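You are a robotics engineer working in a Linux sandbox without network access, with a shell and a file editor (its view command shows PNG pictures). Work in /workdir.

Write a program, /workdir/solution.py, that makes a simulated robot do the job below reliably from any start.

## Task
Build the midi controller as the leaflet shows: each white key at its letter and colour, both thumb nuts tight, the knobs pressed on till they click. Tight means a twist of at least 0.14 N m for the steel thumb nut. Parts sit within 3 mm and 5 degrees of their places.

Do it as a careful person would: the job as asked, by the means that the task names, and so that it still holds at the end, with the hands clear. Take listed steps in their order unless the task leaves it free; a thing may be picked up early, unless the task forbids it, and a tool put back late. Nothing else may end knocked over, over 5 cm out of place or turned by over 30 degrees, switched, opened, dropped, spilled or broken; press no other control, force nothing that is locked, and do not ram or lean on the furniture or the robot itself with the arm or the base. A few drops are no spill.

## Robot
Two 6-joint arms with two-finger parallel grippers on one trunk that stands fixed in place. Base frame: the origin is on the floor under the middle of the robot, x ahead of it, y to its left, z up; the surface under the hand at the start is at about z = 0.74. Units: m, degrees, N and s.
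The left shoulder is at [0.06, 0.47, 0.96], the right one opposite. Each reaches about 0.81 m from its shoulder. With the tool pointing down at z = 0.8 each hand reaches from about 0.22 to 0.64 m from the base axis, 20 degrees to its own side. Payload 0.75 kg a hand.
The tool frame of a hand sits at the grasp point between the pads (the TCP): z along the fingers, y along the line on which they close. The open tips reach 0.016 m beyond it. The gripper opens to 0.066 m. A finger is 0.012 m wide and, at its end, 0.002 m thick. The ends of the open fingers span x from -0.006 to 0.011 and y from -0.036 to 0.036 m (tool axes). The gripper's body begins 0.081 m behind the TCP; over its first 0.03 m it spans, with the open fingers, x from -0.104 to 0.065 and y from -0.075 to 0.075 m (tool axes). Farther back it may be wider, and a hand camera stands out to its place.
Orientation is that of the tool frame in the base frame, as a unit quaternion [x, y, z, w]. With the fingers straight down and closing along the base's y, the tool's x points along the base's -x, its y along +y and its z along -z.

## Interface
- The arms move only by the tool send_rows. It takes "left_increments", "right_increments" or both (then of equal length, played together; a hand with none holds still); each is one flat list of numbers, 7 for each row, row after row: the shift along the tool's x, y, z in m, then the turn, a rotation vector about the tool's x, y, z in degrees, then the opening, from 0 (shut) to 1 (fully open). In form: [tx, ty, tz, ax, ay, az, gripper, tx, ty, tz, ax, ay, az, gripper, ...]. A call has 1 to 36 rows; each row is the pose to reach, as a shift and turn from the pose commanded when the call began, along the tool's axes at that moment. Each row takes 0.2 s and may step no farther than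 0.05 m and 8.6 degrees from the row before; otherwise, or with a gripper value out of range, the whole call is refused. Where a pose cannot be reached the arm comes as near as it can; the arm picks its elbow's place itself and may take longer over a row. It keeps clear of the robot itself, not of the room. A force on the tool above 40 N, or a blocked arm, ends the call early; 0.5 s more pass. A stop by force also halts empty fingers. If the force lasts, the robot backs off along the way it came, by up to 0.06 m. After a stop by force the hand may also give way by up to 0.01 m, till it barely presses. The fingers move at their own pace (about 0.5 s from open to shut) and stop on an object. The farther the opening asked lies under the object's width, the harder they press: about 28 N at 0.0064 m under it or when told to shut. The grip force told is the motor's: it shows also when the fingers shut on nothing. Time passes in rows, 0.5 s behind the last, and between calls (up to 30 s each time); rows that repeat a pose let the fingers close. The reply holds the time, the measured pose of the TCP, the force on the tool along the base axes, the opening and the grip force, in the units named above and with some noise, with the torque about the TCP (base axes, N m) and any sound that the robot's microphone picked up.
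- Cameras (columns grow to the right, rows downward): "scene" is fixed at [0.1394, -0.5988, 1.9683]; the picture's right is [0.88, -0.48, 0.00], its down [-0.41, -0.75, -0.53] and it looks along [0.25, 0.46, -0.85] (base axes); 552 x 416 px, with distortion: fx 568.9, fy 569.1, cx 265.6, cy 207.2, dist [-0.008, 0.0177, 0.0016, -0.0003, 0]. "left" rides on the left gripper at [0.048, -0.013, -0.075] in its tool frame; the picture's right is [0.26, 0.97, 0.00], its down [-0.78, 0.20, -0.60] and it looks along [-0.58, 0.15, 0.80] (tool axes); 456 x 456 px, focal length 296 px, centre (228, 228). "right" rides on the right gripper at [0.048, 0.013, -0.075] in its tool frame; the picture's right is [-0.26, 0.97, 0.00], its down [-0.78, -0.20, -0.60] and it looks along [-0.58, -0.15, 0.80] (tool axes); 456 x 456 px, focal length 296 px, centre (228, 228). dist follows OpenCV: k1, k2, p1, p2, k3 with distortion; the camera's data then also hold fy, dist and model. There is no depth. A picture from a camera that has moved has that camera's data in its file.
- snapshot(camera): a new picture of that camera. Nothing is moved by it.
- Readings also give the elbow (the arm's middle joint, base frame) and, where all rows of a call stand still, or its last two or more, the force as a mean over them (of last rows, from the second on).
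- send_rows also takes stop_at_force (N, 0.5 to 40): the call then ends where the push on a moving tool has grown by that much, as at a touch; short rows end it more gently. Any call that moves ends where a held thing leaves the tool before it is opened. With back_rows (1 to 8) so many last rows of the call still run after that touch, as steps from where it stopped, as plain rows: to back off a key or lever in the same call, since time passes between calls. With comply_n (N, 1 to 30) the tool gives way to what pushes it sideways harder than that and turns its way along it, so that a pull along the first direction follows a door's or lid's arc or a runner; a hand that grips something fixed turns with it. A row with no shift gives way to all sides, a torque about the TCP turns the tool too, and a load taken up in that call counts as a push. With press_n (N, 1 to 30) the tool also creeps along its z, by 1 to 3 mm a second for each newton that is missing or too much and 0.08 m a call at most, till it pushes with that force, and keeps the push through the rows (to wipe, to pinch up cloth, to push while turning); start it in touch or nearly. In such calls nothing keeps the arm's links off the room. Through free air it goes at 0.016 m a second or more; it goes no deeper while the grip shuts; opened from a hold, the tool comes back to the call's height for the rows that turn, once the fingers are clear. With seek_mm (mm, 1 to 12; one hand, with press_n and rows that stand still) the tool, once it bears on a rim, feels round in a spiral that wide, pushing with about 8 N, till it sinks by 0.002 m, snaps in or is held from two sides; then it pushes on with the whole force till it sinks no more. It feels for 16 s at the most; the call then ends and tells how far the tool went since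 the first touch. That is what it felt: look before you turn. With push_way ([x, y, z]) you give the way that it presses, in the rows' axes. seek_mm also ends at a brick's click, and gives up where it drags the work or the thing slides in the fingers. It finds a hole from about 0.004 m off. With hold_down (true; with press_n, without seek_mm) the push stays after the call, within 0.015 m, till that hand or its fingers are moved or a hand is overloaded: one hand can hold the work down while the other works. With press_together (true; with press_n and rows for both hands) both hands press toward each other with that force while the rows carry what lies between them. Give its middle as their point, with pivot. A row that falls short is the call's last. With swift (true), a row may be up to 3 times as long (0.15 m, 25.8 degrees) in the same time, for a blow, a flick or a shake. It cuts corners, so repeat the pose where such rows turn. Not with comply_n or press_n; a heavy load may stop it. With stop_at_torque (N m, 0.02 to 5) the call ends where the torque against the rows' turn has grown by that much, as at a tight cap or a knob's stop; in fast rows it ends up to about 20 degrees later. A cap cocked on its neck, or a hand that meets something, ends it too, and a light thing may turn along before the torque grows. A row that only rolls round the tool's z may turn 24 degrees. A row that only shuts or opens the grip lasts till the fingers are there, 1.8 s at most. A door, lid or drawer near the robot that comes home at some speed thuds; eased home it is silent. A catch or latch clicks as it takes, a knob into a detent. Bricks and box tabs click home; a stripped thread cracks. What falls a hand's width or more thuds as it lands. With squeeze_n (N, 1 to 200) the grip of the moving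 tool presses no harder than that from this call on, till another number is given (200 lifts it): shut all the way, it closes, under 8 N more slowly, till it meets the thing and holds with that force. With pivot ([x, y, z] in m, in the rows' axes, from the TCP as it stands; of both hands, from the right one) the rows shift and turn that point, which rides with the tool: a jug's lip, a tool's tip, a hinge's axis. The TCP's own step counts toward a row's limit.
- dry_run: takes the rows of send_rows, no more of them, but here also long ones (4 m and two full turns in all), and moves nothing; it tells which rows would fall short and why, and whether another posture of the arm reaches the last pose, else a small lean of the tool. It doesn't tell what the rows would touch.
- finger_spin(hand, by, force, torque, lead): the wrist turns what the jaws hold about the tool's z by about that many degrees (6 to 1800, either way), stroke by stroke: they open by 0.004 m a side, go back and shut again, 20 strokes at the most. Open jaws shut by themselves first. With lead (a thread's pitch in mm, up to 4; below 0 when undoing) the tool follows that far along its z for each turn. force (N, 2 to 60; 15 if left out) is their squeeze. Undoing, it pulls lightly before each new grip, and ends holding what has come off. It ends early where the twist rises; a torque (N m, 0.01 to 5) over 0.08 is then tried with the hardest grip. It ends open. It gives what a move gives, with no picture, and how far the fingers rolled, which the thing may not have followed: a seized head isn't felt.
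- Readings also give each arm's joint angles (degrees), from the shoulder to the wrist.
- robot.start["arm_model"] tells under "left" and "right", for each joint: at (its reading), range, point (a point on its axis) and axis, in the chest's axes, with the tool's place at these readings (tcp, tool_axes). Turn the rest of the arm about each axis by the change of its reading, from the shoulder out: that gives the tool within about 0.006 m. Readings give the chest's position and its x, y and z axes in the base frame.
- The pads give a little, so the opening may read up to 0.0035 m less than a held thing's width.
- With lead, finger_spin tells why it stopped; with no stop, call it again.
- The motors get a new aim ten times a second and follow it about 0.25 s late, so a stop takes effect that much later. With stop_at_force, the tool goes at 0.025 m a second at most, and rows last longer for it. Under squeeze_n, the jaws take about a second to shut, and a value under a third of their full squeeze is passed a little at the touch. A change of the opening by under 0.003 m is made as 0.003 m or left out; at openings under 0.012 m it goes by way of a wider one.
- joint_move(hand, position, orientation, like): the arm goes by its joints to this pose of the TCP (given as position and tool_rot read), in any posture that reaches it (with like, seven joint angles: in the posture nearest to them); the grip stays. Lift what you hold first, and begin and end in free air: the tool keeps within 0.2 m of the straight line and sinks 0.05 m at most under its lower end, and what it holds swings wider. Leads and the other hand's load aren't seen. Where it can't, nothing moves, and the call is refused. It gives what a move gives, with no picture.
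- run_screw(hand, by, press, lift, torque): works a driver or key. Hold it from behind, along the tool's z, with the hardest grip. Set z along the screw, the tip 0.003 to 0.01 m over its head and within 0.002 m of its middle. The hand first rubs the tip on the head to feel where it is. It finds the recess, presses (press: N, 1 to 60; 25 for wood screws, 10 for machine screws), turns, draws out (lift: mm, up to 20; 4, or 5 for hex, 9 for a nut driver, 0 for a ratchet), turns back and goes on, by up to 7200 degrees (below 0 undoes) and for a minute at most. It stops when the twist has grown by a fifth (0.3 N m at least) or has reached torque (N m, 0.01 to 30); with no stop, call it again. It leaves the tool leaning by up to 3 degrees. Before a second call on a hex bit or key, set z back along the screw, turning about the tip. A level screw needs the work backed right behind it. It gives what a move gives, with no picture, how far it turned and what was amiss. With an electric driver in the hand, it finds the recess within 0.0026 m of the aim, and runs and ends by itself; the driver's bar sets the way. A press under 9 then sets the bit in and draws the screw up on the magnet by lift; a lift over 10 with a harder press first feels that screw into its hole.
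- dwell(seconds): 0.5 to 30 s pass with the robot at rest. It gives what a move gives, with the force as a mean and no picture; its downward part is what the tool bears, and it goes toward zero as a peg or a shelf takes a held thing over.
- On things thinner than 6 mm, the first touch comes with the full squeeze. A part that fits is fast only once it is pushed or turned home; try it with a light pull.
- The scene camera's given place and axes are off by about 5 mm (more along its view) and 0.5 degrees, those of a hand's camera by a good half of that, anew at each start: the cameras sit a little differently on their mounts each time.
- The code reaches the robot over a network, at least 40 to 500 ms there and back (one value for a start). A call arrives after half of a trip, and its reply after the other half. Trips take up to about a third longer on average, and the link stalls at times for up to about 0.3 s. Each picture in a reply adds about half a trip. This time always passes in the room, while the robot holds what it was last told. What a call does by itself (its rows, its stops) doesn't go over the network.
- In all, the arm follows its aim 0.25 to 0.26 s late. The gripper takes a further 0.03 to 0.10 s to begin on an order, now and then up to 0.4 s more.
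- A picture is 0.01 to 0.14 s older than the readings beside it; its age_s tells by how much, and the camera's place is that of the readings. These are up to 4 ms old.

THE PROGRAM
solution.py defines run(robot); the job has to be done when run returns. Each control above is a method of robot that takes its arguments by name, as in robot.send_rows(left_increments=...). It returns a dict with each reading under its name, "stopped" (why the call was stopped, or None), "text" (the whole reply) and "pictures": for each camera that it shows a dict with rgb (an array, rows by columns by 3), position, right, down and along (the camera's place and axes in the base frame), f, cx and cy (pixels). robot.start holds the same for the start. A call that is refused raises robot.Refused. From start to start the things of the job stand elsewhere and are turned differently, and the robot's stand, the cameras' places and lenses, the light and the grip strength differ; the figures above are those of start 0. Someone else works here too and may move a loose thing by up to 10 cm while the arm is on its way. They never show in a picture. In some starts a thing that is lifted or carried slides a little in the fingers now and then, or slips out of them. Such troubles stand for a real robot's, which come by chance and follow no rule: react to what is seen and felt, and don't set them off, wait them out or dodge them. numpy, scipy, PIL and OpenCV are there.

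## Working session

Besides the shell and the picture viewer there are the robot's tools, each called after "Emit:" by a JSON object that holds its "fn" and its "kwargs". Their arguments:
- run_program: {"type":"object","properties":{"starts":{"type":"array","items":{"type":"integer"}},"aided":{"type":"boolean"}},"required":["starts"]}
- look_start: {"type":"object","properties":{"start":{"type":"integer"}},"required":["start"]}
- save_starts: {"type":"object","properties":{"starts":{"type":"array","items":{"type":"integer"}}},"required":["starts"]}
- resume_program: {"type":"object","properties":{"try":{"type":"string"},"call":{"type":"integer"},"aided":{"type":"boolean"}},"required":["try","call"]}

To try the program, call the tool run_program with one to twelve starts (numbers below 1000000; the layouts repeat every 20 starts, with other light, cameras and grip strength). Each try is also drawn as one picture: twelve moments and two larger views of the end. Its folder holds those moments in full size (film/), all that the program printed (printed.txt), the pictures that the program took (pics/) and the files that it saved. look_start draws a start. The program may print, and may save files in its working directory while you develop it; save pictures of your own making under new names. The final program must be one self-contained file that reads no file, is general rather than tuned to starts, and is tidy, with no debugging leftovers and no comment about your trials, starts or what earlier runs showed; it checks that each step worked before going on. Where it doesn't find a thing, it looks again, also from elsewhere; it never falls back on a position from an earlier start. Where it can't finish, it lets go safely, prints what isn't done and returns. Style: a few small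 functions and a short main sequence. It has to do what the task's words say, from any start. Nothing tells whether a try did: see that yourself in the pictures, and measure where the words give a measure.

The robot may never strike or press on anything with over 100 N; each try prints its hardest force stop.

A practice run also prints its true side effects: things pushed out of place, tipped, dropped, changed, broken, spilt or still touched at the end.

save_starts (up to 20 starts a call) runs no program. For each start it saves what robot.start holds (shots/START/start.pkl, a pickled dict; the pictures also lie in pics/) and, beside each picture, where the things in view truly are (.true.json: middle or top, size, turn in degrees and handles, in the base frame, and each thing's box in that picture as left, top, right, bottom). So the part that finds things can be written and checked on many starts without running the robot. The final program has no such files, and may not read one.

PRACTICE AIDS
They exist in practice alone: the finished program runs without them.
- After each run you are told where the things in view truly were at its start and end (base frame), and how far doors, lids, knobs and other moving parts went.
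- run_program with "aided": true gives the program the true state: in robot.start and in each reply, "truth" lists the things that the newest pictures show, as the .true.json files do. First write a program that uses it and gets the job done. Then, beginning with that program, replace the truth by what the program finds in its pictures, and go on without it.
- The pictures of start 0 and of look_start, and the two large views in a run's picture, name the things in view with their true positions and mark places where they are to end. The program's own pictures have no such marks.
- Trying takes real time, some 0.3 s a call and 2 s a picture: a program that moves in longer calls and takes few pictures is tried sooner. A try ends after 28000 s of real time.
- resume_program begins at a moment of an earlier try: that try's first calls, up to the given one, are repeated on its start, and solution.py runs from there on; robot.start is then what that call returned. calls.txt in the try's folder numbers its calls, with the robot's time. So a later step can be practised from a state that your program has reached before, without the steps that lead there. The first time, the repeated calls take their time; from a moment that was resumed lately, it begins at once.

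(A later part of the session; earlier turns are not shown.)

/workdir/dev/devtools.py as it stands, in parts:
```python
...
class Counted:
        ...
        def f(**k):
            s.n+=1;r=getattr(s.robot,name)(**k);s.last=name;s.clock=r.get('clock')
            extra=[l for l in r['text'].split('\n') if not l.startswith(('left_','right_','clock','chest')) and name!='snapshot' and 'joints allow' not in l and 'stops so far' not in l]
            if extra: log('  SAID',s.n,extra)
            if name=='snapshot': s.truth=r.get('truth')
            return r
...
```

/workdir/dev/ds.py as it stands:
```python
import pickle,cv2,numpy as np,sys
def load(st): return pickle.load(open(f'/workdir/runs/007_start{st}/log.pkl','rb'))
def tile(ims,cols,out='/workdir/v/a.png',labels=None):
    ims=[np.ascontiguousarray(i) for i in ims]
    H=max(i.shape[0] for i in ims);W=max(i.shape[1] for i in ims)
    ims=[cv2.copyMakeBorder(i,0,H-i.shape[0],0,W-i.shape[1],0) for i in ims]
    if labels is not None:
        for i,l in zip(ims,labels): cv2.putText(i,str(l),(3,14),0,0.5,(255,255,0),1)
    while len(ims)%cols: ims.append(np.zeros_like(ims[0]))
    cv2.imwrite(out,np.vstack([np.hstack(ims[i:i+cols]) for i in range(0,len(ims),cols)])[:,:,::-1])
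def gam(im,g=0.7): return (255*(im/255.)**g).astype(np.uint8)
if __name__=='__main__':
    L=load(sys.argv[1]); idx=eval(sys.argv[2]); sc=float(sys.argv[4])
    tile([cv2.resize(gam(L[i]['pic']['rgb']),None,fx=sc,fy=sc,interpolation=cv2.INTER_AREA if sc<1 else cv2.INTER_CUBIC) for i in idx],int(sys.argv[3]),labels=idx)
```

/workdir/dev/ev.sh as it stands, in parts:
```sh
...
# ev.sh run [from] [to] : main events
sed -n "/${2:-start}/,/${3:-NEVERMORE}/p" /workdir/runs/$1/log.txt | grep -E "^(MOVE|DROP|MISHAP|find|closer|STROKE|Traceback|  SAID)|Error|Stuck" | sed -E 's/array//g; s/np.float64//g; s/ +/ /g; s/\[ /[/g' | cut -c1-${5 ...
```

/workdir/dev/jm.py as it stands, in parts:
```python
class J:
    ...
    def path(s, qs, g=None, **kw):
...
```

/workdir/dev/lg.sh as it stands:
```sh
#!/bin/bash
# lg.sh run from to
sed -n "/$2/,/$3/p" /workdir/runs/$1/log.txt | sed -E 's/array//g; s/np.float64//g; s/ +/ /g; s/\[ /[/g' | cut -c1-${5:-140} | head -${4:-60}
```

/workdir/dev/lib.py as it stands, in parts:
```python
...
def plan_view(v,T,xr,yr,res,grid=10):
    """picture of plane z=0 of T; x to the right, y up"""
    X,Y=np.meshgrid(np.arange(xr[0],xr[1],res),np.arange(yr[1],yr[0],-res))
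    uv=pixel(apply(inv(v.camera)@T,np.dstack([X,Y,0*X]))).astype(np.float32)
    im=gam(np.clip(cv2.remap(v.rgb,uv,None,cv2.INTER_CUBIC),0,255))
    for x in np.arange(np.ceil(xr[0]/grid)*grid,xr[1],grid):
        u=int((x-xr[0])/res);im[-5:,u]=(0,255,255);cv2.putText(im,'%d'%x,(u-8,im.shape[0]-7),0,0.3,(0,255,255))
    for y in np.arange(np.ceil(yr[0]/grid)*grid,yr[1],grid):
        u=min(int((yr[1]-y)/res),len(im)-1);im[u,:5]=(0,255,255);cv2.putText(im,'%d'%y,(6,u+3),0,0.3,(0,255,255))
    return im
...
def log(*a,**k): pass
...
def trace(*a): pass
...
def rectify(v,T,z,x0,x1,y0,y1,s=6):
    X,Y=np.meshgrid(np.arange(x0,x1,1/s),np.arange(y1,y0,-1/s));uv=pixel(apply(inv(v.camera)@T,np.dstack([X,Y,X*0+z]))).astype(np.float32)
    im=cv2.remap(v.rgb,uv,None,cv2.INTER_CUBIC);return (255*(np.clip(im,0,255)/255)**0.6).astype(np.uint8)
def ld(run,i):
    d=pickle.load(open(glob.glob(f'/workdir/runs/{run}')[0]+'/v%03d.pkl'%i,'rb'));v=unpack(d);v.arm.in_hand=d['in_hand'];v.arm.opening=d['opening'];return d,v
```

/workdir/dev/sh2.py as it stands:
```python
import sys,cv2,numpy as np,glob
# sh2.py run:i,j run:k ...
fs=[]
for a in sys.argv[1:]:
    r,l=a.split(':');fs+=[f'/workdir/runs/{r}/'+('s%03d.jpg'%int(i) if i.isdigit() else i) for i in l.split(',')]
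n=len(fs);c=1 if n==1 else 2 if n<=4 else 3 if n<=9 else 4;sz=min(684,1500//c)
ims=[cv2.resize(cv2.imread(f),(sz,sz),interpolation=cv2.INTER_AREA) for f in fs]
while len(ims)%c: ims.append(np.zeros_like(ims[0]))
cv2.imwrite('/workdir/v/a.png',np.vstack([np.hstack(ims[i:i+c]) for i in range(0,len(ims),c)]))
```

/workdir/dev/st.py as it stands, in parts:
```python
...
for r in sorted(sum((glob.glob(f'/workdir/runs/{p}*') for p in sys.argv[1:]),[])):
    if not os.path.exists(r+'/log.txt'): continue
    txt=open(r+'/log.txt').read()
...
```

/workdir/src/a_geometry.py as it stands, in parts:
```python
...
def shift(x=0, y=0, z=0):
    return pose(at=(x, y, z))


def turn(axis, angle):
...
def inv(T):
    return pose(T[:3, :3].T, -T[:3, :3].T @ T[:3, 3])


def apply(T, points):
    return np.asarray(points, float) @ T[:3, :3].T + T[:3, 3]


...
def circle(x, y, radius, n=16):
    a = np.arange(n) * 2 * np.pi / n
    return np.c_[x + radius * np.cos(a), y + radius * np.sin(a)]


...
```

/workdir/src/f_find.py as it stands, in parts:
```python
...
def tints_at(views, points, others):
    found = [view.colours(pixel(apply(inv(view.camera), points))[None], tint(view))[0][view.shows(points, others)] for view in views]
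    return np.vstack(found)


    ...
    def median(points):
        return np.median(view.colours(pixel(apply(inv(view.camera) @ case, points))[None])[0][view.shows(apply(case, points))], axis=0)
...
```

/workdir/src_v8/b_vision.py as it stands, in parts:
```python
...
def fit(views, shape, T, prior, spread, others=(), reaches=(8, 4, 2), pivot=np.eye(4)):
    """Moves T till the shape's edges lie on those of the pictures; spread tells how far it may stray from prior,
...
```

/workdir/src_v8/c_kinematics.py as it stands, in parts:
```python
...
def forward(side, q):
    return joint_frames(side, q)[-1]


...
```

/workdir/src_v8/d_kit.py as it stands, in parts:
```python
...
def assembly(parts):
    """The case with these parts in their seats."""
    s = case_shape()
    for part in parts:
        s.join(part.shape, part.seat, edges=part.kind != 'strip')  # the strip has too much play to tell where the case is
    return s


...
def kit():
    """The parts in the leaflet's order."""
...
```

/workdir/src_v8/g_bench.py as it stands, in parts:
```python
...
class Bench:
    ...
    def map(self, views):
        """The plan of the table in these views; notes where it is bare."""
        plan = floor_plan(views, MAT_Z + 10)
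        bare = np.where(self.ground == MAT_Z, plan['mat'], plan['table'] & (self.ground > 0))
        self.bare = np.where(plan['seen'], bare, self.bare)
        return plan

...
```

View /workdir/v/a.png

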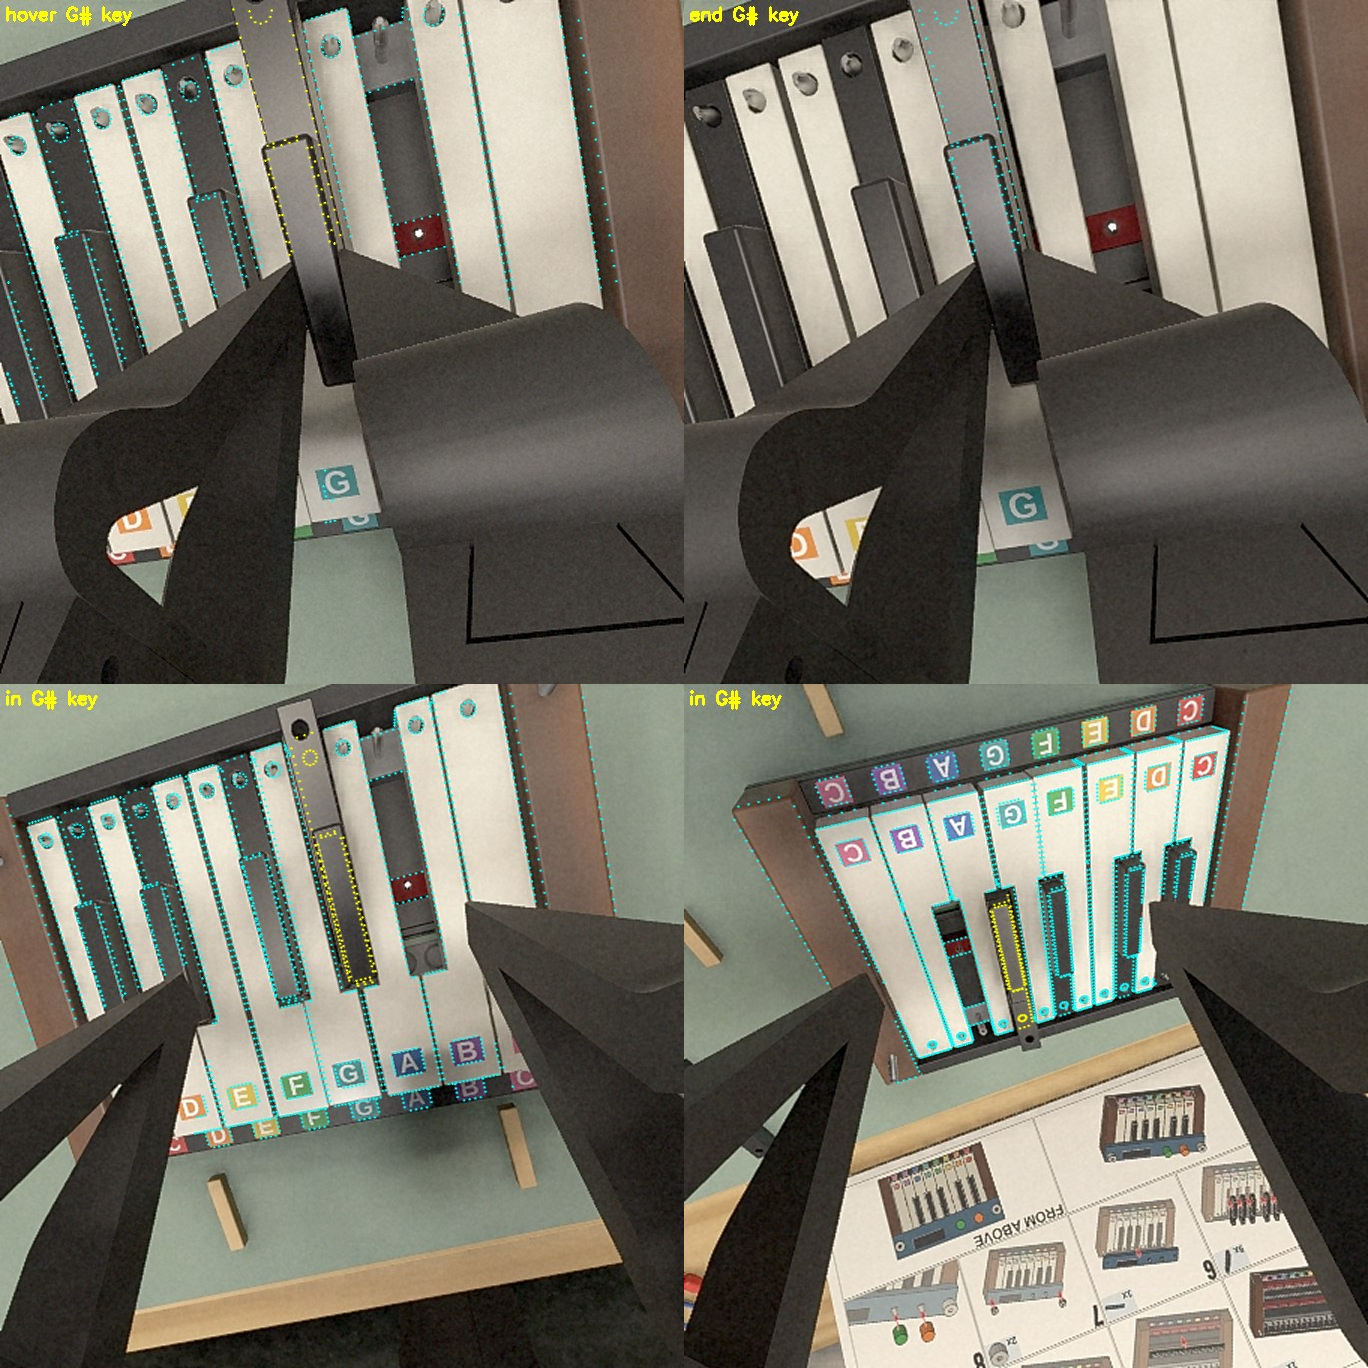

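```bash
cat > /tmp/a.py <<'E'
from lib import *
import re
from multiprocessing import Pool
def job(a):
    run,i,name=a
    P=kit();p=next(x for x in P if x.name==name)
    (D,n),(E,f)=ld(run,i),ld(run,i+1)
    case=E['items'][0];others=[(assembly(tuple(P[:P.index(p)])),case)]
    seat=case@p.seat;V=[n,f]
    s0=max((fit(V,p.shape,seat,seat,(0.7,0.7,5,1.5,3,0.5),others,r) for r in((8,5,3,2),(3,2))),key=lambda f:f.share)
    alts=[]
    for T in (seat@shift(-45)@turn('y',-13)@shift(47),seat@shift(45)@turn('y',9)@shift(-45),seat@shift(0,0,17)@turn('y',-3)):
        alts.append(fit(V,p.shape,T,T,(3,1.5,5,1.5,3,1),others,(8,5,3,2)))
    def m(F): return (apply(inv(seat)@F.T,p.holes)-p.holes)[:,2].round(0)
    # pin brightness
    hole=seat@shift(38.9,0,14.8);out=[]
    for v in V:
        tip=tints_at([v],apply(hole,[(x,y,z) for x in(-1,0,1) for y in(-1,0,1) for z in (1,3)]),());ring=tints_at([v],apply(hole,[(x,y,0) for x in(-5,-7,-9) for y in(-3,0,3)]),())
        out.append(round(np.percentile(tip[:,2],85)-np.median(ring[:,2]),2) if len(tip) and len(ring) else np.nan)
    return run,i,name,round(s0.share,2),m(s0),[(round(a.share,2),m(a)) for a in alts],out
J=[]
for d in sorted(glob.glob('/workdir/runs/02[89]_start*')):
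    L=[(int(m[1]),m[2]) for l in open(d+'/log.txt') for m in [re.match(r'  shot (\d+) in (\w# key)',l)] if m]
    J+=[(os.path.basename(d),i,n) for i,n in L[::2]]
R=Pool(2).map(job,J)
pickle.dump(R,open('/tmp/R.pkl','wb'))
def margin(r): return r[3]-max([s for s,m in r[5] if m.max()>4]+[0])
R.sort(key=margin)
print(len(R),np.percentile([r[3] for r in R],[2,5,10,50]))
for r in R[:16]: print(round(margin(r),2),str(r).replace('np.float64','').replace('np.float32','').replace('array','').replace(' ',''))
E
cd /workdir; time dev/py /tmp/a.py
```

```text
83 [0.3  0.4  0.47 0.62]
-0.15 ('028_start10',128,'G#key',(0.29),([4.,4.]),[((0.4),([19.,4.])),((0.41),([6.,13.])),((0.44),([15.,13.]))],[(0.01),(-0.02)])
-0.15 ('029_start46',106,'G#key',(0.51),([0.,0.]),[((0.66),([15.,2.])),((0.6),([3.,12.])),((0.54),([21.,16.]))],[(0.09),(-0.0)])
-0.07 ('029_start39',96,'A#key',(0.4),([3.,4.]),[((0.41),([18.,5.])),((0.44),([0.,8.])),((0.47),([15.,13.]))],[(0.55),(0.63)])
-0.06 ('029_start42',80,'C#key',(0.33),([1.,-1.]),[((0.39),([13.,-3.])),((0.23),([6.,19.])),((0.34),([22.,19.]))],[(0.19),nan])
-0.04 ('029_start32',155,'A#key',(0.3),([-4.,-4.]),[((0.34),([25.,12.])),((0.3),([-3.,7.])),((0.31),([27.,25.]))],[(-0.02),(0.27)])
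-0.03 ('029_start29',84,'F#key',(0.29),([-3.,-3.]),[((0.3),([11.,-3.])),((0.31),([-6.,4.])),((0.32),([19.,14.]))],[(0.09),(-0.04)])
-0.03 ('029_start32',121,'A#key',(0.49),([14.,10.]),[((0.51),([27.,12.])),((0.47),([8.,16.])),((0.52),([23.,18.]))],[(-0.01),(-0.02)])
-0.03 ('029_start58',100,'F#key',(0.48),([3.,2.]),[((0.51),([17.,4.])),((0.38),([3.,15.])),((0.42),([23.,21.]))],[(0.72),(0.75)])
-0.03 ('029_start29',98,'G#key',(0.56),([3.,3.]),[((0.59),([19.,6.])),((0.5),([3.,12.])),((0.55),([17.,13.]))],[(0.69),(0.75)])
-0.02 ('029_start48',103,'A#key',(0.46),([0.,-1.]),[((0.39),([18.,1.])),((0.48),([5.,14.])),((0.41),([17.,14.]))],[(0.35),(0.6)])
0.01 ('029_start58',115,'A#key',(0.63),([1.,1.]),[((0.52),([13.,1.])),((0.62),([0.,6.])),((0.57),([4.,3.]))],[(0.53),(0.62)])
0.02 ('029_start32',76,'C#key',(0.41),([1.,0.]),[((0.37),([21.,4.])),((0.39),([7.,16.])),((0.35),([19.,17.]))],[(0.66),(0.76)])
0.02 ('029_start29',67,'C#key',(0.61),([0.,-0.]),[((0.59),([17.,2.])),((0.51),([-1.,9.])),((0.58),([17.,15.]))],[(0.74),(0.8)])
0.03 ('028_start10',98,'C#key',(0.6),([2.,2.]),[((0.56),([15.,2.])),((0.48),([2.,11.])),((0.57),([11.,5.]))],[(0.73),(0.63)])
0.04 ('029_start58',106,'G#key',(0.66),([2.,0.]),[((0.46),([11.,-1.])),((0.56),([-4.,3.])),((0.62),([6.,1.]))],[nan,(0.6)])
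0.05 ('029_start34',158,'A#key',(0.48),([1.,1.]),[((0.43),([18.,5.])),((0.33),([2.,12.])),((0.37),([20.,15.]))],[(0.8),(0.85)])
real	0m23.285s
user	0m42.401s
sys	0m0.747s
```

```bash
cat > /tmp/a.py <<'E'
from lib import *
R=pickle.load(open('/tmp/R.pkl','rb'))
R.sort(key=lambda r:np.nanmax(r[6]))
print([(r[0][2:].replace('_start','_'),r[1],*[float('%.2f'%x) for x in r[6]]) for r in R[:20]])
print(np.nanpercentile([r[6] for r in R],[10,25,50,90],axis=0))
ims=[]
for r in R[:12]:
    run,i,name=r[:3];P=kit();p=next(x for x in P if x.name==name)
    (D,n),(E,f)=ld(run,i),ld(run,i+1);seat=E['items'][0]@p.seat
    for v in (n,f):
        im=rectify(v,seat,16,-55,65,-25,25,4);cv2.circle(im,(int((38.9+55)*4),100),12,(255,255,0),1);cv2.putText(im,f'{run} {i} {r[6][0]:.2f} {r[6][1]:.2f}',(5,15),0,0.5,(255,0,0),2);ims.append(im)
cv2.imwrite('/workdir/v/a.png',np.vstack([np.hstack(ims[k:k+4]) for k in range(0,24,4)])[...,::-1])
E
cd /workdir; dev/py /tmp/a.py
```

```text
[('9_32', 121, -0.01, -0.02), ('8_10', 128, 0.01, -0.02), ('9_29', 84, 0.09, -0.04), ('9_46', 106, 0.09, -0.0), ('9_42', 80, 0.19, nan), ('9_32', 155, -0.02, 0.27), ('9_34', 140, 0.44, 0.35), ('9_29', 75, 0.48, 0.32), ('8_16', 119, 0.51, 0.32), ('8_16', 125, nan, 0.52), ('9_29', 92, 0.58, 0.54), ('9_48', 97, 0.59, 0.54), ('8_17', 118, nan, 0.6), ('9_48', 103, 0.35, 0.6), ('9_58', 106, nan, 0.6), ('9_36', 91, 0.51, 0.61), ('9_58', 115, 0.53, 0.62), ('9_39', 96, 0.55, 0.63), ('9_42', 94, -0.75, 0.66), ('9_48', 91, 0.67, 0.65)]
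[[0.14 0.44]
 [0.53 0.62]
 [0.71 0.74]
 [0.83 0.85]]
```

View /workdir/v/a.png

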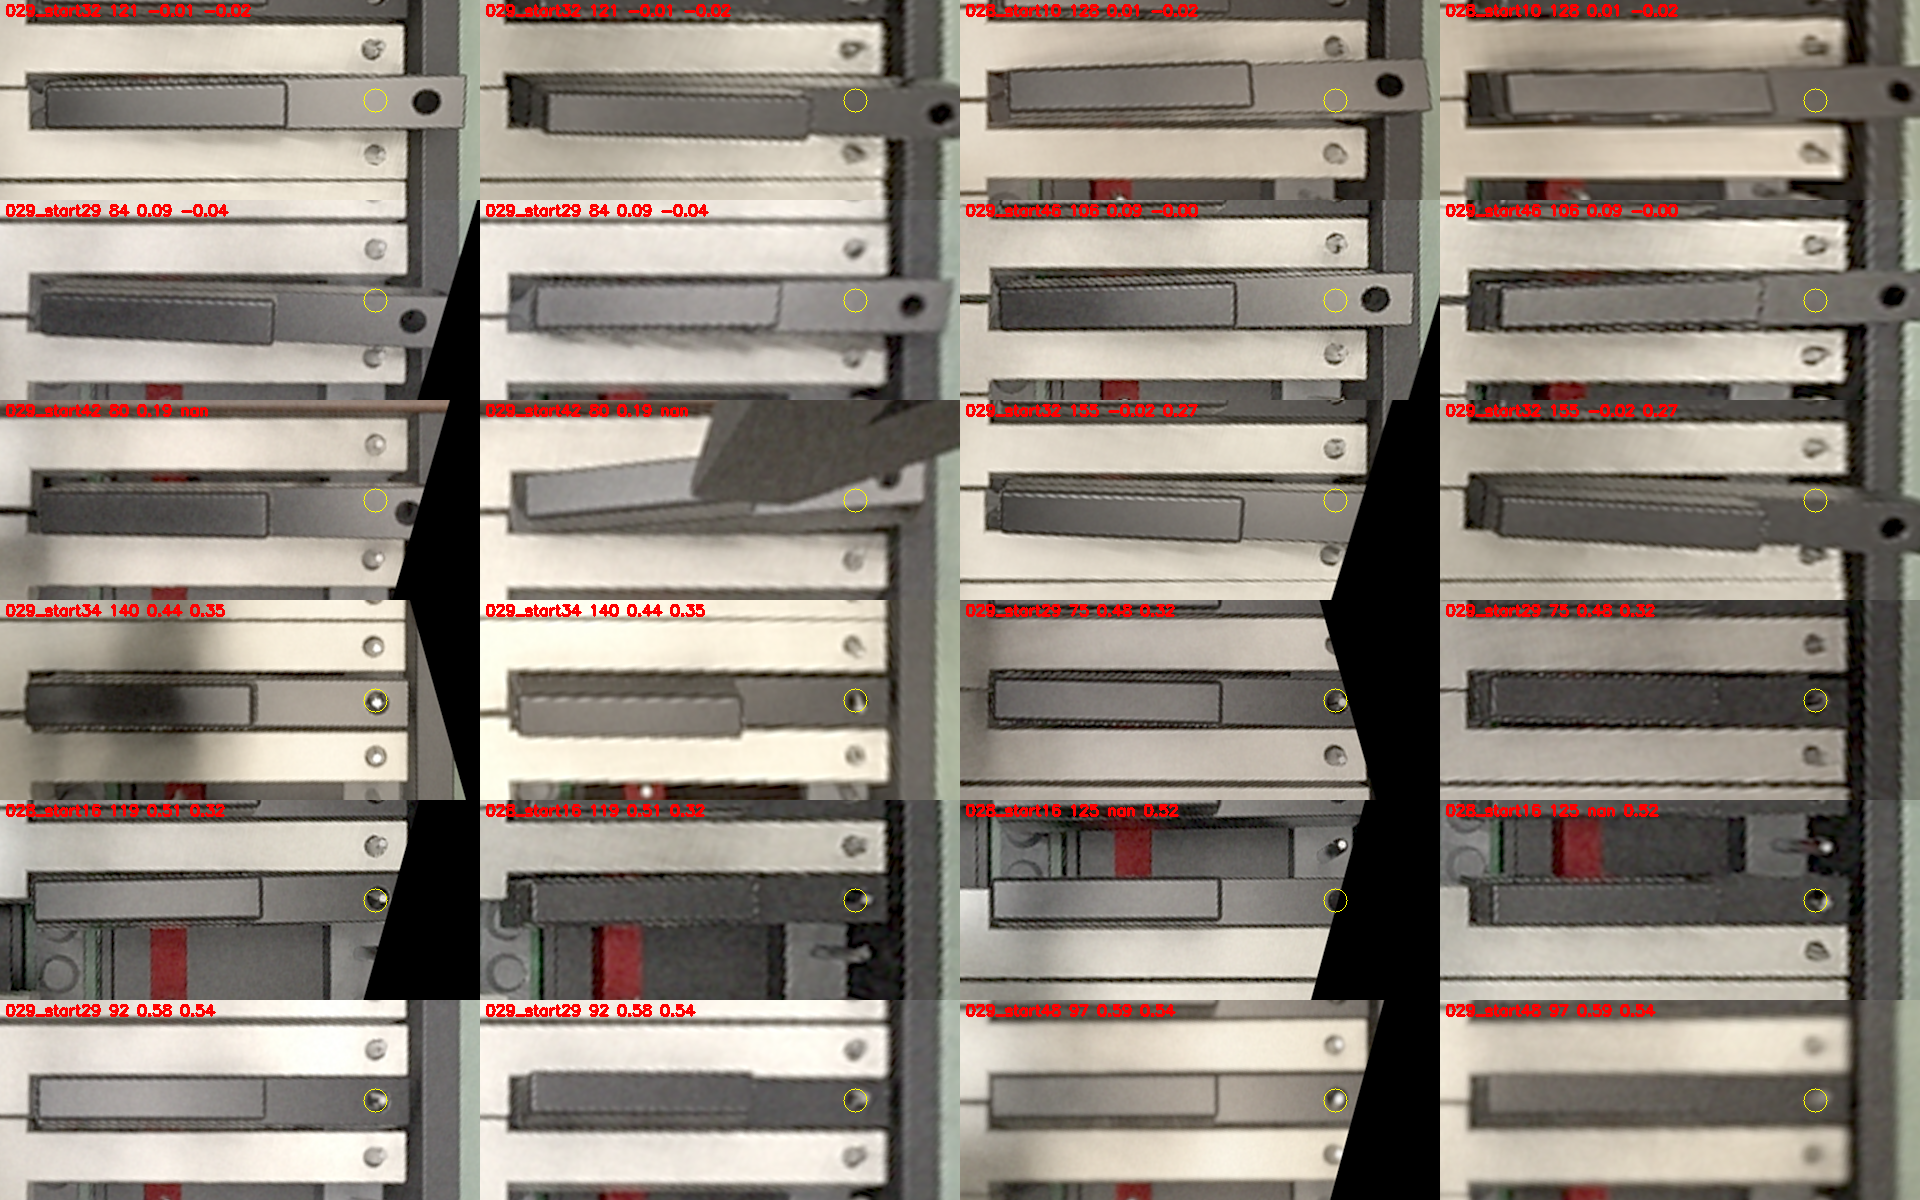

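```bash
cd /workdir; cat dev/st.py | head -40; python3 dev/st.py 029 | cut -c1-200 | tail -30
```

```text
import glob,re,sys,os
# insertion statistics: per MOVE to seat: number of lowerings, final heights, outcome
from collections import defaultdict
K=defaultdict(list)
for r in sorted(sum((glob.glob(f'/workdir/runs/{p}*') for p in sys.argv[1:]),[])):
    if not os.path.exists(r+'/log.txt'): continue
    txt=open(r+'/log.txt').read()
    for blk in re.split(r'\n(?=MOVE )',txt)[1:]:
        head=blk.split('\n')[0]
        if ' seat t' not in head or 'DROP' in blk: continue
        m=re.match(r'MOVE (.*?) (left|right) \[(.*?)\] (-?\d+) (\d)',head);name=m.group(1)
        blk=blk.split('CHECKPOINT')[0]
        ends=[[float(x) for x in re.findall(r'-?\d+\.\d*',e)] for e in re.findall(r'  end \[(.*?)\]',blk)]
        mis=re.findall(r'MISHAP (.*)',blk)
        kind='black' if '#' in name else 'white' if 'key' in name else name.split()[-1]
        if ends: K[kind].append((os.path.basename(r),name,m.group(2),m.group(3).split()[0],m.group(4),m.group(5),[round(max(e[2::3]),1) for e in ends],mis[:1]))
for k,v in K.items():
    print(k,len(v),'first time',sum(len(x[6])==1 and not x[7] for x in v))
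    for x in v:
        if len(x[6])>1 or x[7]: print('   ',*x)
    029_start32 A# key right -20. 36 1 [17.7, 8.4] ['the A# key does not seem to sit right']
    029_start32 A# key right -3. 36 1 [11.3] ['the A# key cannot be put in as it is held']
    029_start32 A# key right -20. 36 1 [11.2, 13.0, 16.1] ['the A# key cannot be put in as it is held']
    029_start32 A# key right -3. 36 0 [10.6] ['the A# key cannot be put in as it is held']
    029_start32 A# key right -36. 36 1 [14.3, 7.5] ['the A# key does not seem to sit right']
    029_start34 D# key left -3. 12 1 [14.4, 14.9, 9.6, 15.7] ['the D# key does not go down']
    029_start34 F# key left -3. 18 1 [15.2, 13.1, 6.7] []
    029_start34 G# key right -20. 36 1 [11.9] ['the G# key cannot be put in as it is held']
    029_start42 C# key right -20. 18 1 [8.4, 8.6] ['the C# key does not seem to sit right']
    029_start46 G# key right -20. 30 1 [10.8, 6.9] []
    029_start48 F# key right -20. 18 1 [20.2, 2.7] []
rail 14 first time 8
    029_start30 control rail left -30 48 0 [6.3, 31.5] ['the control rail cannot be put in as it is held']
    029_start32 control rail left -15 36 1 [20.5, 1.5] []
    029_start34 control rail left -15 24 1 [21.0, 22.4, 20.9, 21.6] ['the control rail does not go down']
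    029_start37 control rail right 0 -24 1 [5.3, 4.7, 0.3] []
    029_start46 control rail right 30 -42 1 [13.8, 18.6] []
    029_start58 control rail right 15 -30 1 [16.9, 16.9, 1.7] []
nut 22 first time 17
    029_start30 right thumb nut right 2.86 40 1 [8.0, 7.9, 2.7] []
    029_start32 right thumb nut right 2.86 40 1 [7.3, 1.7] []
    029_start37 left thumb nut right 2.5 35 1 [7.8, 7.9, 1.8] []
    029_start39 left thumb nut right 2.5 35 1 [7.7, 7.0, 1.6] []
    029_start48 right thumb nut right 0. 0 0 [8.4, 8.1, 1.3] []
knob 21 first time 16
    029_start32 green knob left 1.79 25 1 [10.2, 1.2] []
    029_start34 green knob left 3.57 50 1 [7.2, 8.4, 7.4, 7.9, 8.1, 8.1, 7.8, 7.5] ['the green knob does not go down']
    029_start34 green knob left 1.43 20 0 [9.6, 9.6, 9.7, 9.8, 9.8, 9.8, 9.7, 9.1] ['the green knob does not go down']
    029_start34 green knob left 1.07 15 1 [13.0, 9.4, 10.2, 9.9, 10.0, 10.1, 10.1, 9.7] ['the green knob does not go down']
    029_start34 green knob left 3.57 50 0 [11.3, 10.8, 9.4, 8.3, 8.0, 8.0, 8.0, 8.5] ['the green knob does not go down']
```

```bash
cd /workdir; dev/lg.sh 029_start32 "MOVE A# key" "CHECKPOINT A#" 130 110 | grep -vE "^( case|settle| seat| part| grip|find|closer| shot [0-9]+ (closer|fetch|down|in))"
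```

```text
MOVE A# key right [-20. 0. 17.5] 36 1 seat t 1494.3
 held 0.9 85 [-0.81 0.13 0.99 0.6 1.32 -0.21] w 9.7
 miss [-4.48 -2.5 13.74 -4.43 -2.98 13.18]
 shot 115 hover A# key
 held 0.93 89 [-0.83 0.06 1.01 0.51 1.38 -0.13] w 9.7
 miss [0.49 -1.08 -0.85 0.45 -0.71 -0.82]
 shot 116 hover A# key
 sink [0.54 0.26 1.34 0.53 0.38 1.34] [-0.1 0.7 3.7]
 sink [0.17 3.38 16.72 0.14 3.7 15.73] [-6.3 -3.3 13.9]
 held 0.91 84 [-0.44 0.27 0.35 -0.85 1.61 0.45] w 9.7
 end [0.37 1.51 17.72 0.21 3.33 16.46] drop -0.04181059450570501
 shot 117 end A# key
 held 0.94 85 [-0.45 0.21 0.35 -0.78 1.83 0.4 ] w 9.7
 miss [-0.94 0.28 17.94 -0.96 0.4 18.03]
 shot 118 hover A# key
 held 0.95 86 [-0.46 0.17 0.33 -0.61 1.99 0.31] w 9.7
 miss [1.43 -1.35 0.33 1.42 -1.27 0.17]
 shot 119 hover A# key
 sink [2.02 -0.68 2.33 2. -0.46 2.11] [-0.2 -0.7 3.6]
 sink [1.37 0.46 6.98 1.33 0.8 6.48] [-2. -0.8 6.6]
 held 0.61 64 [0.98 0.03 -0.95 0.2 1.46 -0.12] w 9.9
 end [1.51 1.66 8.28 1.59 1.02 8.41] drop 0.1630849161065271
 shot 120 end A# key
MISHAP the A# key does not seem to sit right
MOVE A# key right [-3. 0. 17.5] 36 1 seat t 1579.4
 held 0.94 77 [0.27 0.15 -0.06 -0.63 -0.59 0.26] w 9.9
 miss [-1.94 -3.6 15.11 -2.01 -2.87 16.19]
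 shot 126 hover A# key
 held 0.94 75 [0.32 0.1 -0.22 -0.57 0.72 0.27] w 9.7
 miss [1.21 -1.74 -0.67 1.19 -1.48 -2.11]
 shot 127 hover A# key
 sink [1.06 -1.16 1.57 1.03 -0.85 1.39] [-5.9 -8. 6.4]
 sink [1.16 1.45 11.17 1.13 1.83 10.32] [-5.8 -5.5 11. ]
 held 0.55 50 [-0.39 0.07 0.41 0.36 2.06 -0.2 ] w 9.7
 end [1.41 2.44 11.3 1.53 1.73 8.82] drop -0.0067324202308327585
 shot 128 end A# key
 held 0.54 47 [-0.15 -0.03 -0.38 0.36 1.51 -0.14] w 9.7
 miss [-3.91 -0.47 17.62 -3.85 -0.93 18.83]
 shot 129 hover A# key
 held 0.74 60 [-0.5 -0.09 -0.25 0.09 10.79 -0.01] w 9.7
MISHAP the A# key cannot be put in as it is held
 held 0.78 60 [-0.74 -0.02 1.2 0.1 0.5 -0.02] w 9.7
MOVE A# key right [-20. 0. 17.5] 36 1 seat t 1645.2
 held 0.91 89 [0.78 0.09 0.94 0.34 0.63 -0.08] w 9.7
 miss [-0.32 -4.92 14.62 -0.35 -4.59 14.68]
 shot 132 hover A# key
 held 0.93 90 [0.94 0.12 0.5 0.37 1.02 -0.13] w 9.7
 miss [0.99 -0.9 0.91 1.02 -1.19 0.33]
 shot 133 hover A# key
 sink [1.43 0.34 3.34 1.44 0.21 2.88] [-2.9 -3.1 4.4]
 sink [0.45 2.15 7.08 0.45 2.14 6.34] [-3.9 -2.2 7.6]
 held 0.64 60 [2.43 0.04 -1.24 0.26 2.8 -0.12] w 9.9
 end [1.31 2.19 11.25 1.36 2.28 8.38] drop -0.18971561988314534
 shot 134 end A# key
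 held 0.75 68 [2.3 -0.05 0.12 0.28 2.3 -0.12] w 9.9
 miss [-1.94 0.11 15.96 -1.93 0.03 17.04]
 shot 135 hover A# key
 held 0.76 68 [2.32 -0.08 0.13 0.3 2.15 -0.12] w 9.9
 miss [1.07 -0.91 -0.18 1.04 -0.67 -0.05]
 shot 136 hover A# key
 sink [-0.17 -0.89 -0.98 -0.18 -0.85 -1.03] [1.3 1.9 3.1]
 sink [0.28 0.22 6.85 0.27 0.37 6.25] [-3.6 -2.5 8.1]
 held 0.78 63 [1.07 -0.1 1.42 0.26 9.49 -0.18] w 9.9
 end [2.34 0.44 13. 2.96 0.65 3.6 ] drop 0.7704308945525327
 shot 137 end A# key
 held 0.84 65 [-0.01 0.1 -0.64 0.08 1.21 -0. ] w 9.9
 miss [-0.36 -2.7 19.24 -0.34 -2.84 18.4 ]
 shot 138 hover A# key
 held 0.81 61 [-0.03 0.11 -0.65 0.07 1.37 -0.03] w 9.9
 miss [1.03 -2.01 -1.34 1.02 -1.92 -1.47]
 shot 139 hover A# key
 sink [1.18 -1.41 0.35 1.16 -1.22 0.23] [1.3 2.3 3.4]
 sink [2.21 0.74 7.75 2.19 1.03 6.93] [-0.1 0.4 5.3]
 held 0.8 64 [-0.67 0.07 -0.49 0.05 9.3 -0.04] w 10.0
 end [4.28 0.95 16.14 5.01 1.35 5.81] drop -0.35347168332486945
```

```bash
cd /workdir; python3 dev/st.py 029 | cut -c1-150 | head -26; python3 dev/st.py 028 | grep "first time"; python3 dev/sh2.py 029_start32:115,116,117,133,134,136
```

```text
strip 12 first time 12
white 99 first time 86
    029_start30 G key left -48. 24 1 [9.4, 7.6, 1.0] []
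    029_start31 B key left -48. 24 1 [7.6, 8.3, 7.5, 6.9] ['the B key does not go down']
    029_start31 high C key left -48. 36 1 [6.4, 1.3] []
    029_start32 B key left -48. 36 1 [11.7, 4.5] []
    029_start34 E key left -12. 6 1 [17.7, 14.0, 4.2, 15.2] ['the E key does not go down']
    029_start34 F key left -35. 6 1 [6.5, 6.1] []
    029_start34 B key left -48. 24 1 [10.2, 9.6, 8.5, 9.1] ['the B key does not go down']
    029_start34 B key left -35. 30 1 [10.7, 10.7, 1.6] []
    029_start42 F key right -48. 24 0 [7.8, -0.5] []
    029_start46 G key left -60. 36 1 [8.9, 0.7] []
    029_start46 A key left -48. 42 1 [7.3, 7.5, 2.5] []
    029_start58 E key left -48. 30 1 [7.6, 4.3] []
    029_start58 F key left -48. 36 1 [9.4, 0.1] []
black 70 first time 55
    029_start29 F# key right -20. 24 1 [10.8, 7.9] ['the F# key does not seem to sit right']
    029_start29 A# key right -3. 12 1 [13.7, 1.5] []
    029_start30 G# key right -20. 48 1 [14.4, 13.0, 3.5] []
    029_start32 G# key right -20. 42 1 [11.7, 10.9, 11.2, 10.5] ['the G# key does not go down']
    029_start32 A# key right -20. 36 1 [17.7, 8.4] ['the A# key does not seem to sit right']
    029_start32 A# key right -3. 36 1 [11.3] ['the A# key cannot be put in as it is held']
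    029_start32 A# key right -20. 36 1 [11.2, 13.0, 16.1] ['the A# key cannot be put in as it is held']
    029_start32 A# key right -3. 36 0 [10.6] ['the A# key cannot be put in as it is held']
    029_start32 A# key right -36. 36 1 [14.3, 7.5] ['the A# key does not seem to sit right']
    029_start34 D# key left -3. 12 1 [14.4, 14.9, 9.6, 15.7] ['the D# key does not go down']
strip 6 first time 6
white 43 first time 36
black 19 first time 15
rail 2 first time 2
nut 4 first time 4
knob 6 first time 0
```

View /workdir/v/a.png

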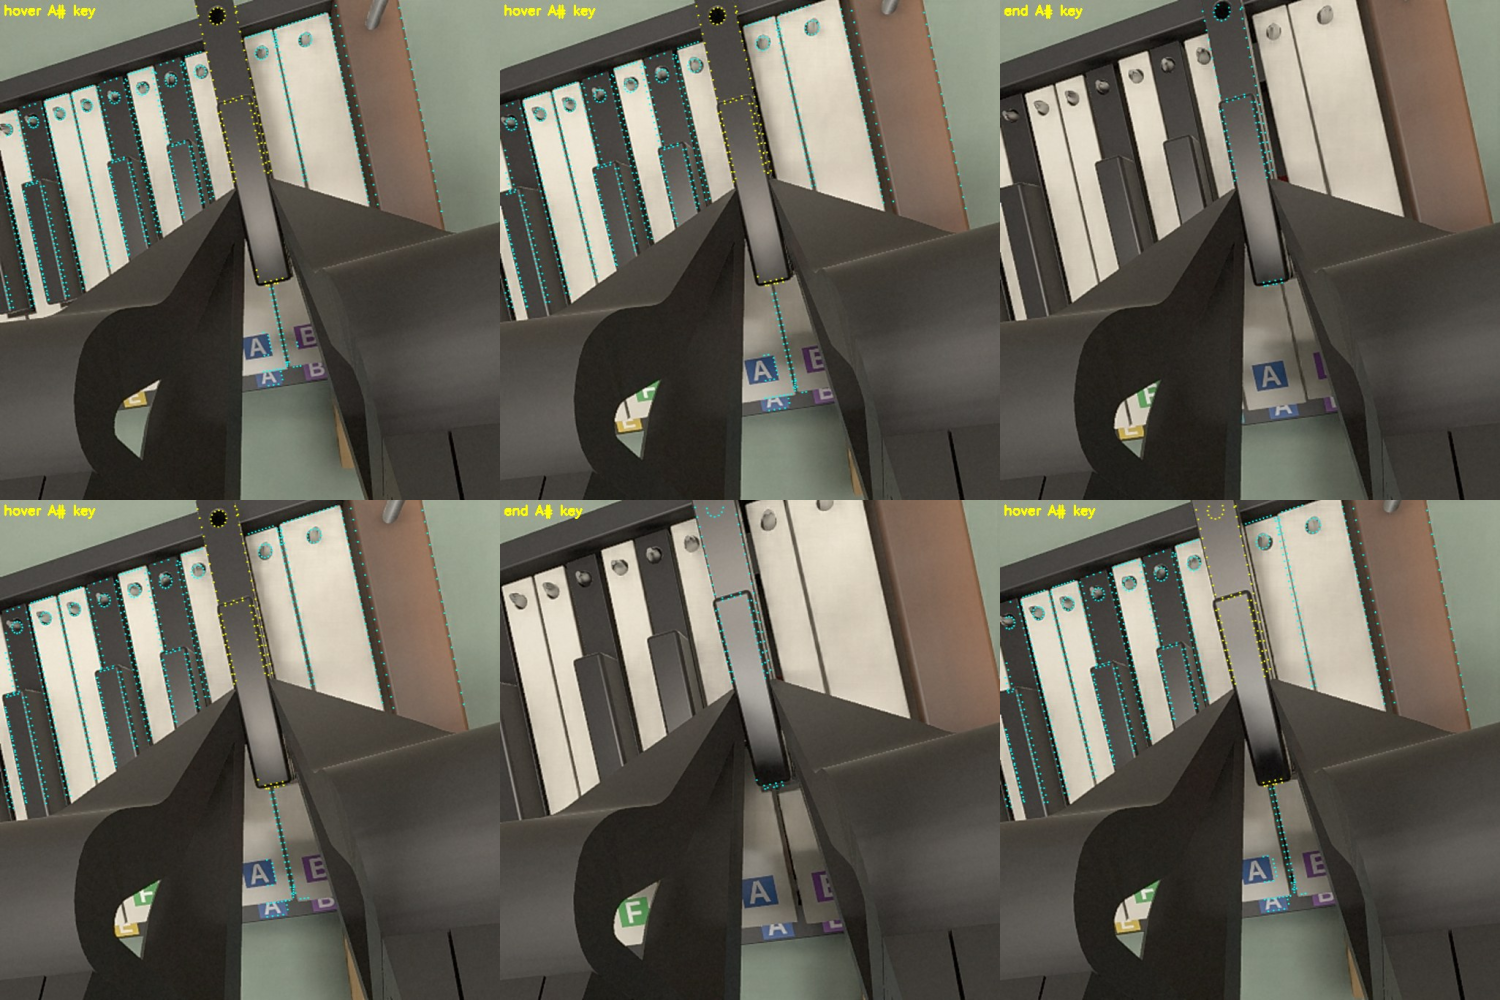

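```bash
cat > /tmp/a.py <<'E'
from lib import *
out=[]
for d in sorted(glob.glob('/workdir/runs/029_*')):
    T=pickle.load(open(d+'/trace.pkl','rb'));rows=[]
    for i,t in enumerate(T[3:],3):
        p=T[i-1]
        if t['kind']=='look' and p['kind']=='reply' and p['call']=='joint_move' and T[i-2]['call']=='joint_move' and p['side']==t['side']:
            s=t['side'];dz=forward(s,p['aim'])[2,3]-forward(s,T[i-2]['aim'])[2,3]
            if abs(dz+12)<1.5: rows.append(np.r_[s=='right',(forward(s,t['q'])-forward(s,p['q']))[:3,3],t['q']-p['q'],t['t']-p['t'],p['t']-T[i-2]['t']])
    rows=np.array(rows)
    for k in (0,1):
        r=rows[rows[:,0]==k]
        if len(r)>2: print(d[-2:],'LR'[k],len(r),r.mean(0)[1:],'sd',r.std(0)[1:4])
E
cd /workdir; dev/py /tmp/a.py
```

```text
Traceback (most recent call last):
  File "/tmp/a.py", line 12, in <module>
    r=rows[rows[:,0]==k]
           ~~~~^^^^^
IndexError: too many indices for array: array is 1-dimensional, but 2 were indexed
```

```bash
cat > /tmp/a.py <<'E'
from lib import *
out=[]
for d in sorted(glob.glob('/workdir/runs/029_*')):
    T=pickle.load(open(d+'/trace.pkl','rb'));rows=[]
    for i,t in enumerate(T[3:],3):
        p=T[i-1]
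        if t['kind']=='look' and p['kind']=='reply' and p['call']=='joint_move' and T[i-2]['call']=='joint_move' and p['side']==t['side']:
            s=t['side'];dz=forward(s,p['planned'])[2,3]-forward(s,T[i-2]['planned'])[2,3]
            if abs(dz+12)<1.0: rows.append(np.r_[s=='right',(forward(s,t['q'])-forward(s,p['q']))[:3,3],t['q']-p['q'],t['t']-p['t'],p['t']-T[i-2]['t']])
    rows=np.array(rows).reshape(-1,12)
    for k in (0,1):
        r=rows[rows[:,0]==k]
        if len(r)>2: print(d[-2:],'LR'[k],len(r),r.mean(0)[1:],'sd',r.std(0)[1:4])
T=pickle.load(open('/workdir/runs/029_start32/trace.pkl','rb'))
k=0
for i,t in enumerate(T):
    if 1500<t['t']<1520 and t['side']=='right': print(t['n'],t['kind'],t['call'],round(t['t'],1),forward('right',t['q'])[:3,3],forward('right',t['planned'])[:3,3],t['q']-t['aim'])
E
cd /workdir; dev/py /tmp/a.py
```

```text
Traceback (most recent call last):
  File "/tmp/a.py", line 9, in <module>
    if abs(dz+12)<1.0: rows.append(np.r_[s=='right',(forward(s,t['q'])-forward(s,p['q']))[:3,3],t['q']-p['q'],t['t']-p['t'],p['t']-T[i-2]['t']])
                                                                                                              ~~~~~~^~~~~~~
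TypeError: unsupported operand type(s) for -: 'NoneType' and 'float'
```

```bash
cd /workdir; sed -i "s/t\['t'\]-p\['t'\],p/0,p/; s/if 1500<t\['t'\]<1520 and t\['side'\]=='right': print(t\['n'\],t\['kind'\],t\['call'\],round(t\['t'\],1)/if 1510<(t['t'] or T[i-1]['t'] or 0)<1535 and t['side']=='right': print(t['n'],t['kind'],t['call'],t['t']/" /tmp/a.py; dev/py /tmp/a.py
```

```text
29 L 7 [ 0.3  -0.17 -0.57  0.04  0.09 -0.04 -0.19 -0.08  0.25  0.    0.89] sd [0.21 0.26 0.37]
29 R 11 [ 0.34 -0.66 -0.32 -0.06 -0.05  0.19 -0.12 -0.15 -0.04  0.    0.89] sd [0.5  0.27 0.71]
30 L 16 [ 0.25  0.31 -0.51 -0.04  0.06 -0.02 -0.   -0.   -0.03  0.    0.87] sd [0.33 0.28 0.34]
30 R 6 [ 0.6  -0.17 -0.   -0.05  0.12 -0.24  0.08  0.12 -0.12  0.    0.88] sd [0.17 0.08 0.19]
31 L 16 [ 0.37  0.93 -0.88 -0.1   0.03  0.09  0.07 -0.02 -0.2   0.    1.01] sd [0.31 0.26 0.71]
31 R 4 [-0.13 -0.06 -0.87 -0.    0.08  0.    0.06 -0.02  0.04  0.    1.  ] sd [0.15 0.1  0.35]
32 L 14 [ 0.46  1.16 -1.36 -0.1   0.06  0.16 -0.03 -0.1   0.02  0.    0.94] sd [0.4  0.51 1.04]
32 R 18 [ 0.61 -1.03 -0.9  -0.1   0.03  0.11 -0.06 -0.06  0.01  0.    0.96] sd [0.39 0.43 0.81]
34 L 33 [ 0.33  0.39 -0.73 -0.03  0.05  0.05 -0.07 -0.09  0.05  0.    0.8 ] sd [0.2  0.18 0.25]
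34 R 5 [ 0.23 -0.37 -0.26 -0.03 -0.07  0.21 -0.08 -0.14  0.05  0.    0.8 ] sd [0.37 0.3  0.1 ]
36 L 8 [ 0.14  0.82 -1.03 -0.01  0.01  0.19 -0.17 -0.1  -0.    0.    0.85] sd [0.29 0.48 1.03]
36 R 7 [ 0.47 -0.77 -0.58 -0.07 -0.03  0.21 -0.13 -0.19  0.2   0.    0.86] sd [0.21 0.15 0.24]
37 L 5 [ 0.38  0.29 -0.43  0.01  0.15 -0.18 -0.16  0.18  0.07  0.    0.88] sd [0.28 0.24 0.37]
37 R 12 [-0.13 -0.27 -0.65 -0.02 -0.03  0.2   0.   -0.22 -0.04  0.    0.86] sd [0.22 0.21 0.33]
39 L 5 [ 0.43  0.45 -0.75 -0.04  0.04  0.09 -0.09 -0.11 -0.04  0.    0.88] sd [0.19 0.27 0.17]
39 R 10 [ 0.32 -0.45 -0.15 -0.07 -0.05  0.13  0.02 -0.15  0.06  0.    0.87] sd [0.26 0.21 0.17]
42 R 16 [ 0.48 -0.86 -0.73 -0.08  0.08 -0.01 -0.05  0.03 -0.04  0.    1.16] sd [0.28 0.31 0.48]
46 L 11 [ 0.31  0.45 -0.62 -0.06 -0.04  0.21 -0.04 -0.22  0.13  0.    0.97] sd [0.28 0.26 0.47]
46 R 10 [ 0.25 -0.26 -0.64 -0.03  0.14 -0.18 -0.02  0.14 -0.    0.    0.95] sd [0.19 0.31 0.38]
48 L 4 [ 0.44  0.43 -1.02 -0.08  0.06  0.06  0.06 -0.14 -0.01  0.    1.  ] sd [0.24 0.3  0.85]
48 R 13 [-0.09 -0.58 -0.62  0.01  0.01  0.1  -0.13 -0.    0.1   0.    1.01] sd [0.26 0.39 0.78]
58 L 6 [-0.23  0.31 -0.72  0.02  0.01  0.13 -0.08 -0.06  0.11  0.    0.8 ] sd [0.27 0.19 0.12]
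58 R 15 [ 0.42 -0.36 -0.03 -0.05 -0.01  0.04 -0.02 -0.07  0.    0.    0.82] sd [0.15 0.23 0.25]
1005 reply joint_move 1510.2 [ 585.4 -247.6  780.8] [ 586.63 -244.71  783.02] [-0.12  0.5   0.87  0.31  0.54 -0.38]
1006 reply send_rows 1511.7 [ 585.9 -246.6  781. ] [ 586.63 -244.71  783.02] [-0.06  0.57  0.73  0.26  0.47 -0.27]
1007 reply send_rows 1513.4 [ 584.7 -247.4  813.3] [ 585.59 -246.53  815.75] [-0.05  2.    0.79  0.19 -0.02  0.06]
1008 reply send_rows 1516.8 [522.2 -16.2 834.7] [526.52 -14.25 842.28] [ 0.17  0.62  1.08  0.22  0.07 -0.05]
1009 look snapshot None [522.5  -16.61 834.7 ] [526.52 -14.25 842.28] [ 0.13  0.66  0.99  0.23  0.19 -0.19]
1010 reply joint_move 1518.2 [520.6 -10.8 830.2] [522.39  -9.07 833.45] [-0.2   0.67  1.04 -0.24  0.27  0.53]
1011 reply joint_move 1519.1 [526.5 -14.8 819.5] [527.25 -13.97 821.48] [ 0.29  0.44  0.62  0.02 -0.22 -0.11]
1012 reply joint_move 1520.0 [520.9  -9.5 829.7] [523.05  -8.32 835.24] [-0.2   2.38  1.21 -0.15 -0.11  0.59]
1013 reply joint_move 1521.0 [527.4 -14.1 821.8] [527.91 -13.22 823.27] [ 0.25  0.59  0.15  0.31  0.2  -0.32]
1014 look snapshot None [527.8  -14.96 820.7 ] [527.91 -13.22 823.27] [ 0.18  0.63  0.28  0.24  0.11 -0.31]
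1015 reply joint_move 1522.4 [520.4 -11.5 826.1] [522.52  -9.48 833.44] [-0.22  2.87 -0.22  0.03  0.65  0.42]
1016 reply joint_move 1523.4 [526.5 -15.4 819.7] [527.36 -14.37 821.47] [ 0.25  0.54  0.28  0.36  0.17 -0.23]
1017 reply joint_move 1524.4 [521.4 -10.2 829.5] [523.27  -8.55 835.04] [-0.31  2.45  0.96  0.23  0.13  0.06]
1018 reply joint_move 1525.3 [527.3 -13.9 821.8] [528.13 -13.45 823.07] [ 0.27  0.65 -0.08  0.53  0.39 -0.4 ]
1019 reply joint_move 1526.2 [527.9 -14.1 817.8] [528.14 -13.45 817.81] [-0.08  0.5   0.    0.5   0.3  -0.31]
1020 reply joint_move 1527.2 [527.2 -10.9 815.2] [528.17 -13.46 800.85] [ 0.32 -0.61 -0.29  0.1   1.23 -0.08]
1021 look snapshot None [527.54 -11.25 815.28] [528.17 -13.46 800.85] [ 0.27 -0.68 -0.15  0.05  1.11 -0.07]
1022 reply send_rows 1528.8 [525.  -11.8 823.8] [527.14 -10.87 830.16] [0.02 2.58 0.86 0.31 0.04 0.17]
1023 reply send_rows 1530.5 [526.1 -13.3 838.7] [527.33 -14.41 842.51] [ 0.18  1.08 -0.32 -0.    0.29  0.17]
1024 look snapshot None [526.4  -13.8  838.85] [527.33 -14.41 842.51] [ 0.13  1.06 -0.32  0.06  0.34  0.08]
1025 reply joint_move 1531.8 [522.4  -8.4 831.2] [522.52  -9.32 832.84] [-0.32  0.72  0.66  0.37 -0.16 -0.3 ]
1026 reply joint_move 1532.7 [526.6 -14.7 819.4] [527.36 -14.21 820.86] [ 0.27  0.55  0.22  0.36  0.09 -0.32]
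1027 reply joint_move 1533.7 [521.2 -10.4 828.6] [523.19  -8.87 834.16] [-0.32  2.47  0.88  0.36  0.19 -0.02]
1028 reply joint_move 1534.7 [527.7 -14.6 821.4] [528.04 -13.77 822.18] [ 0.2   0.44  0.28  0.44  0.04 -0.28]
1029 look snapshot None [528.92 -15.72 820.97] [528.04 -13.77 822.18] [ 0.03  0.48  0.28  0.52 -0.04 -0.37]
```

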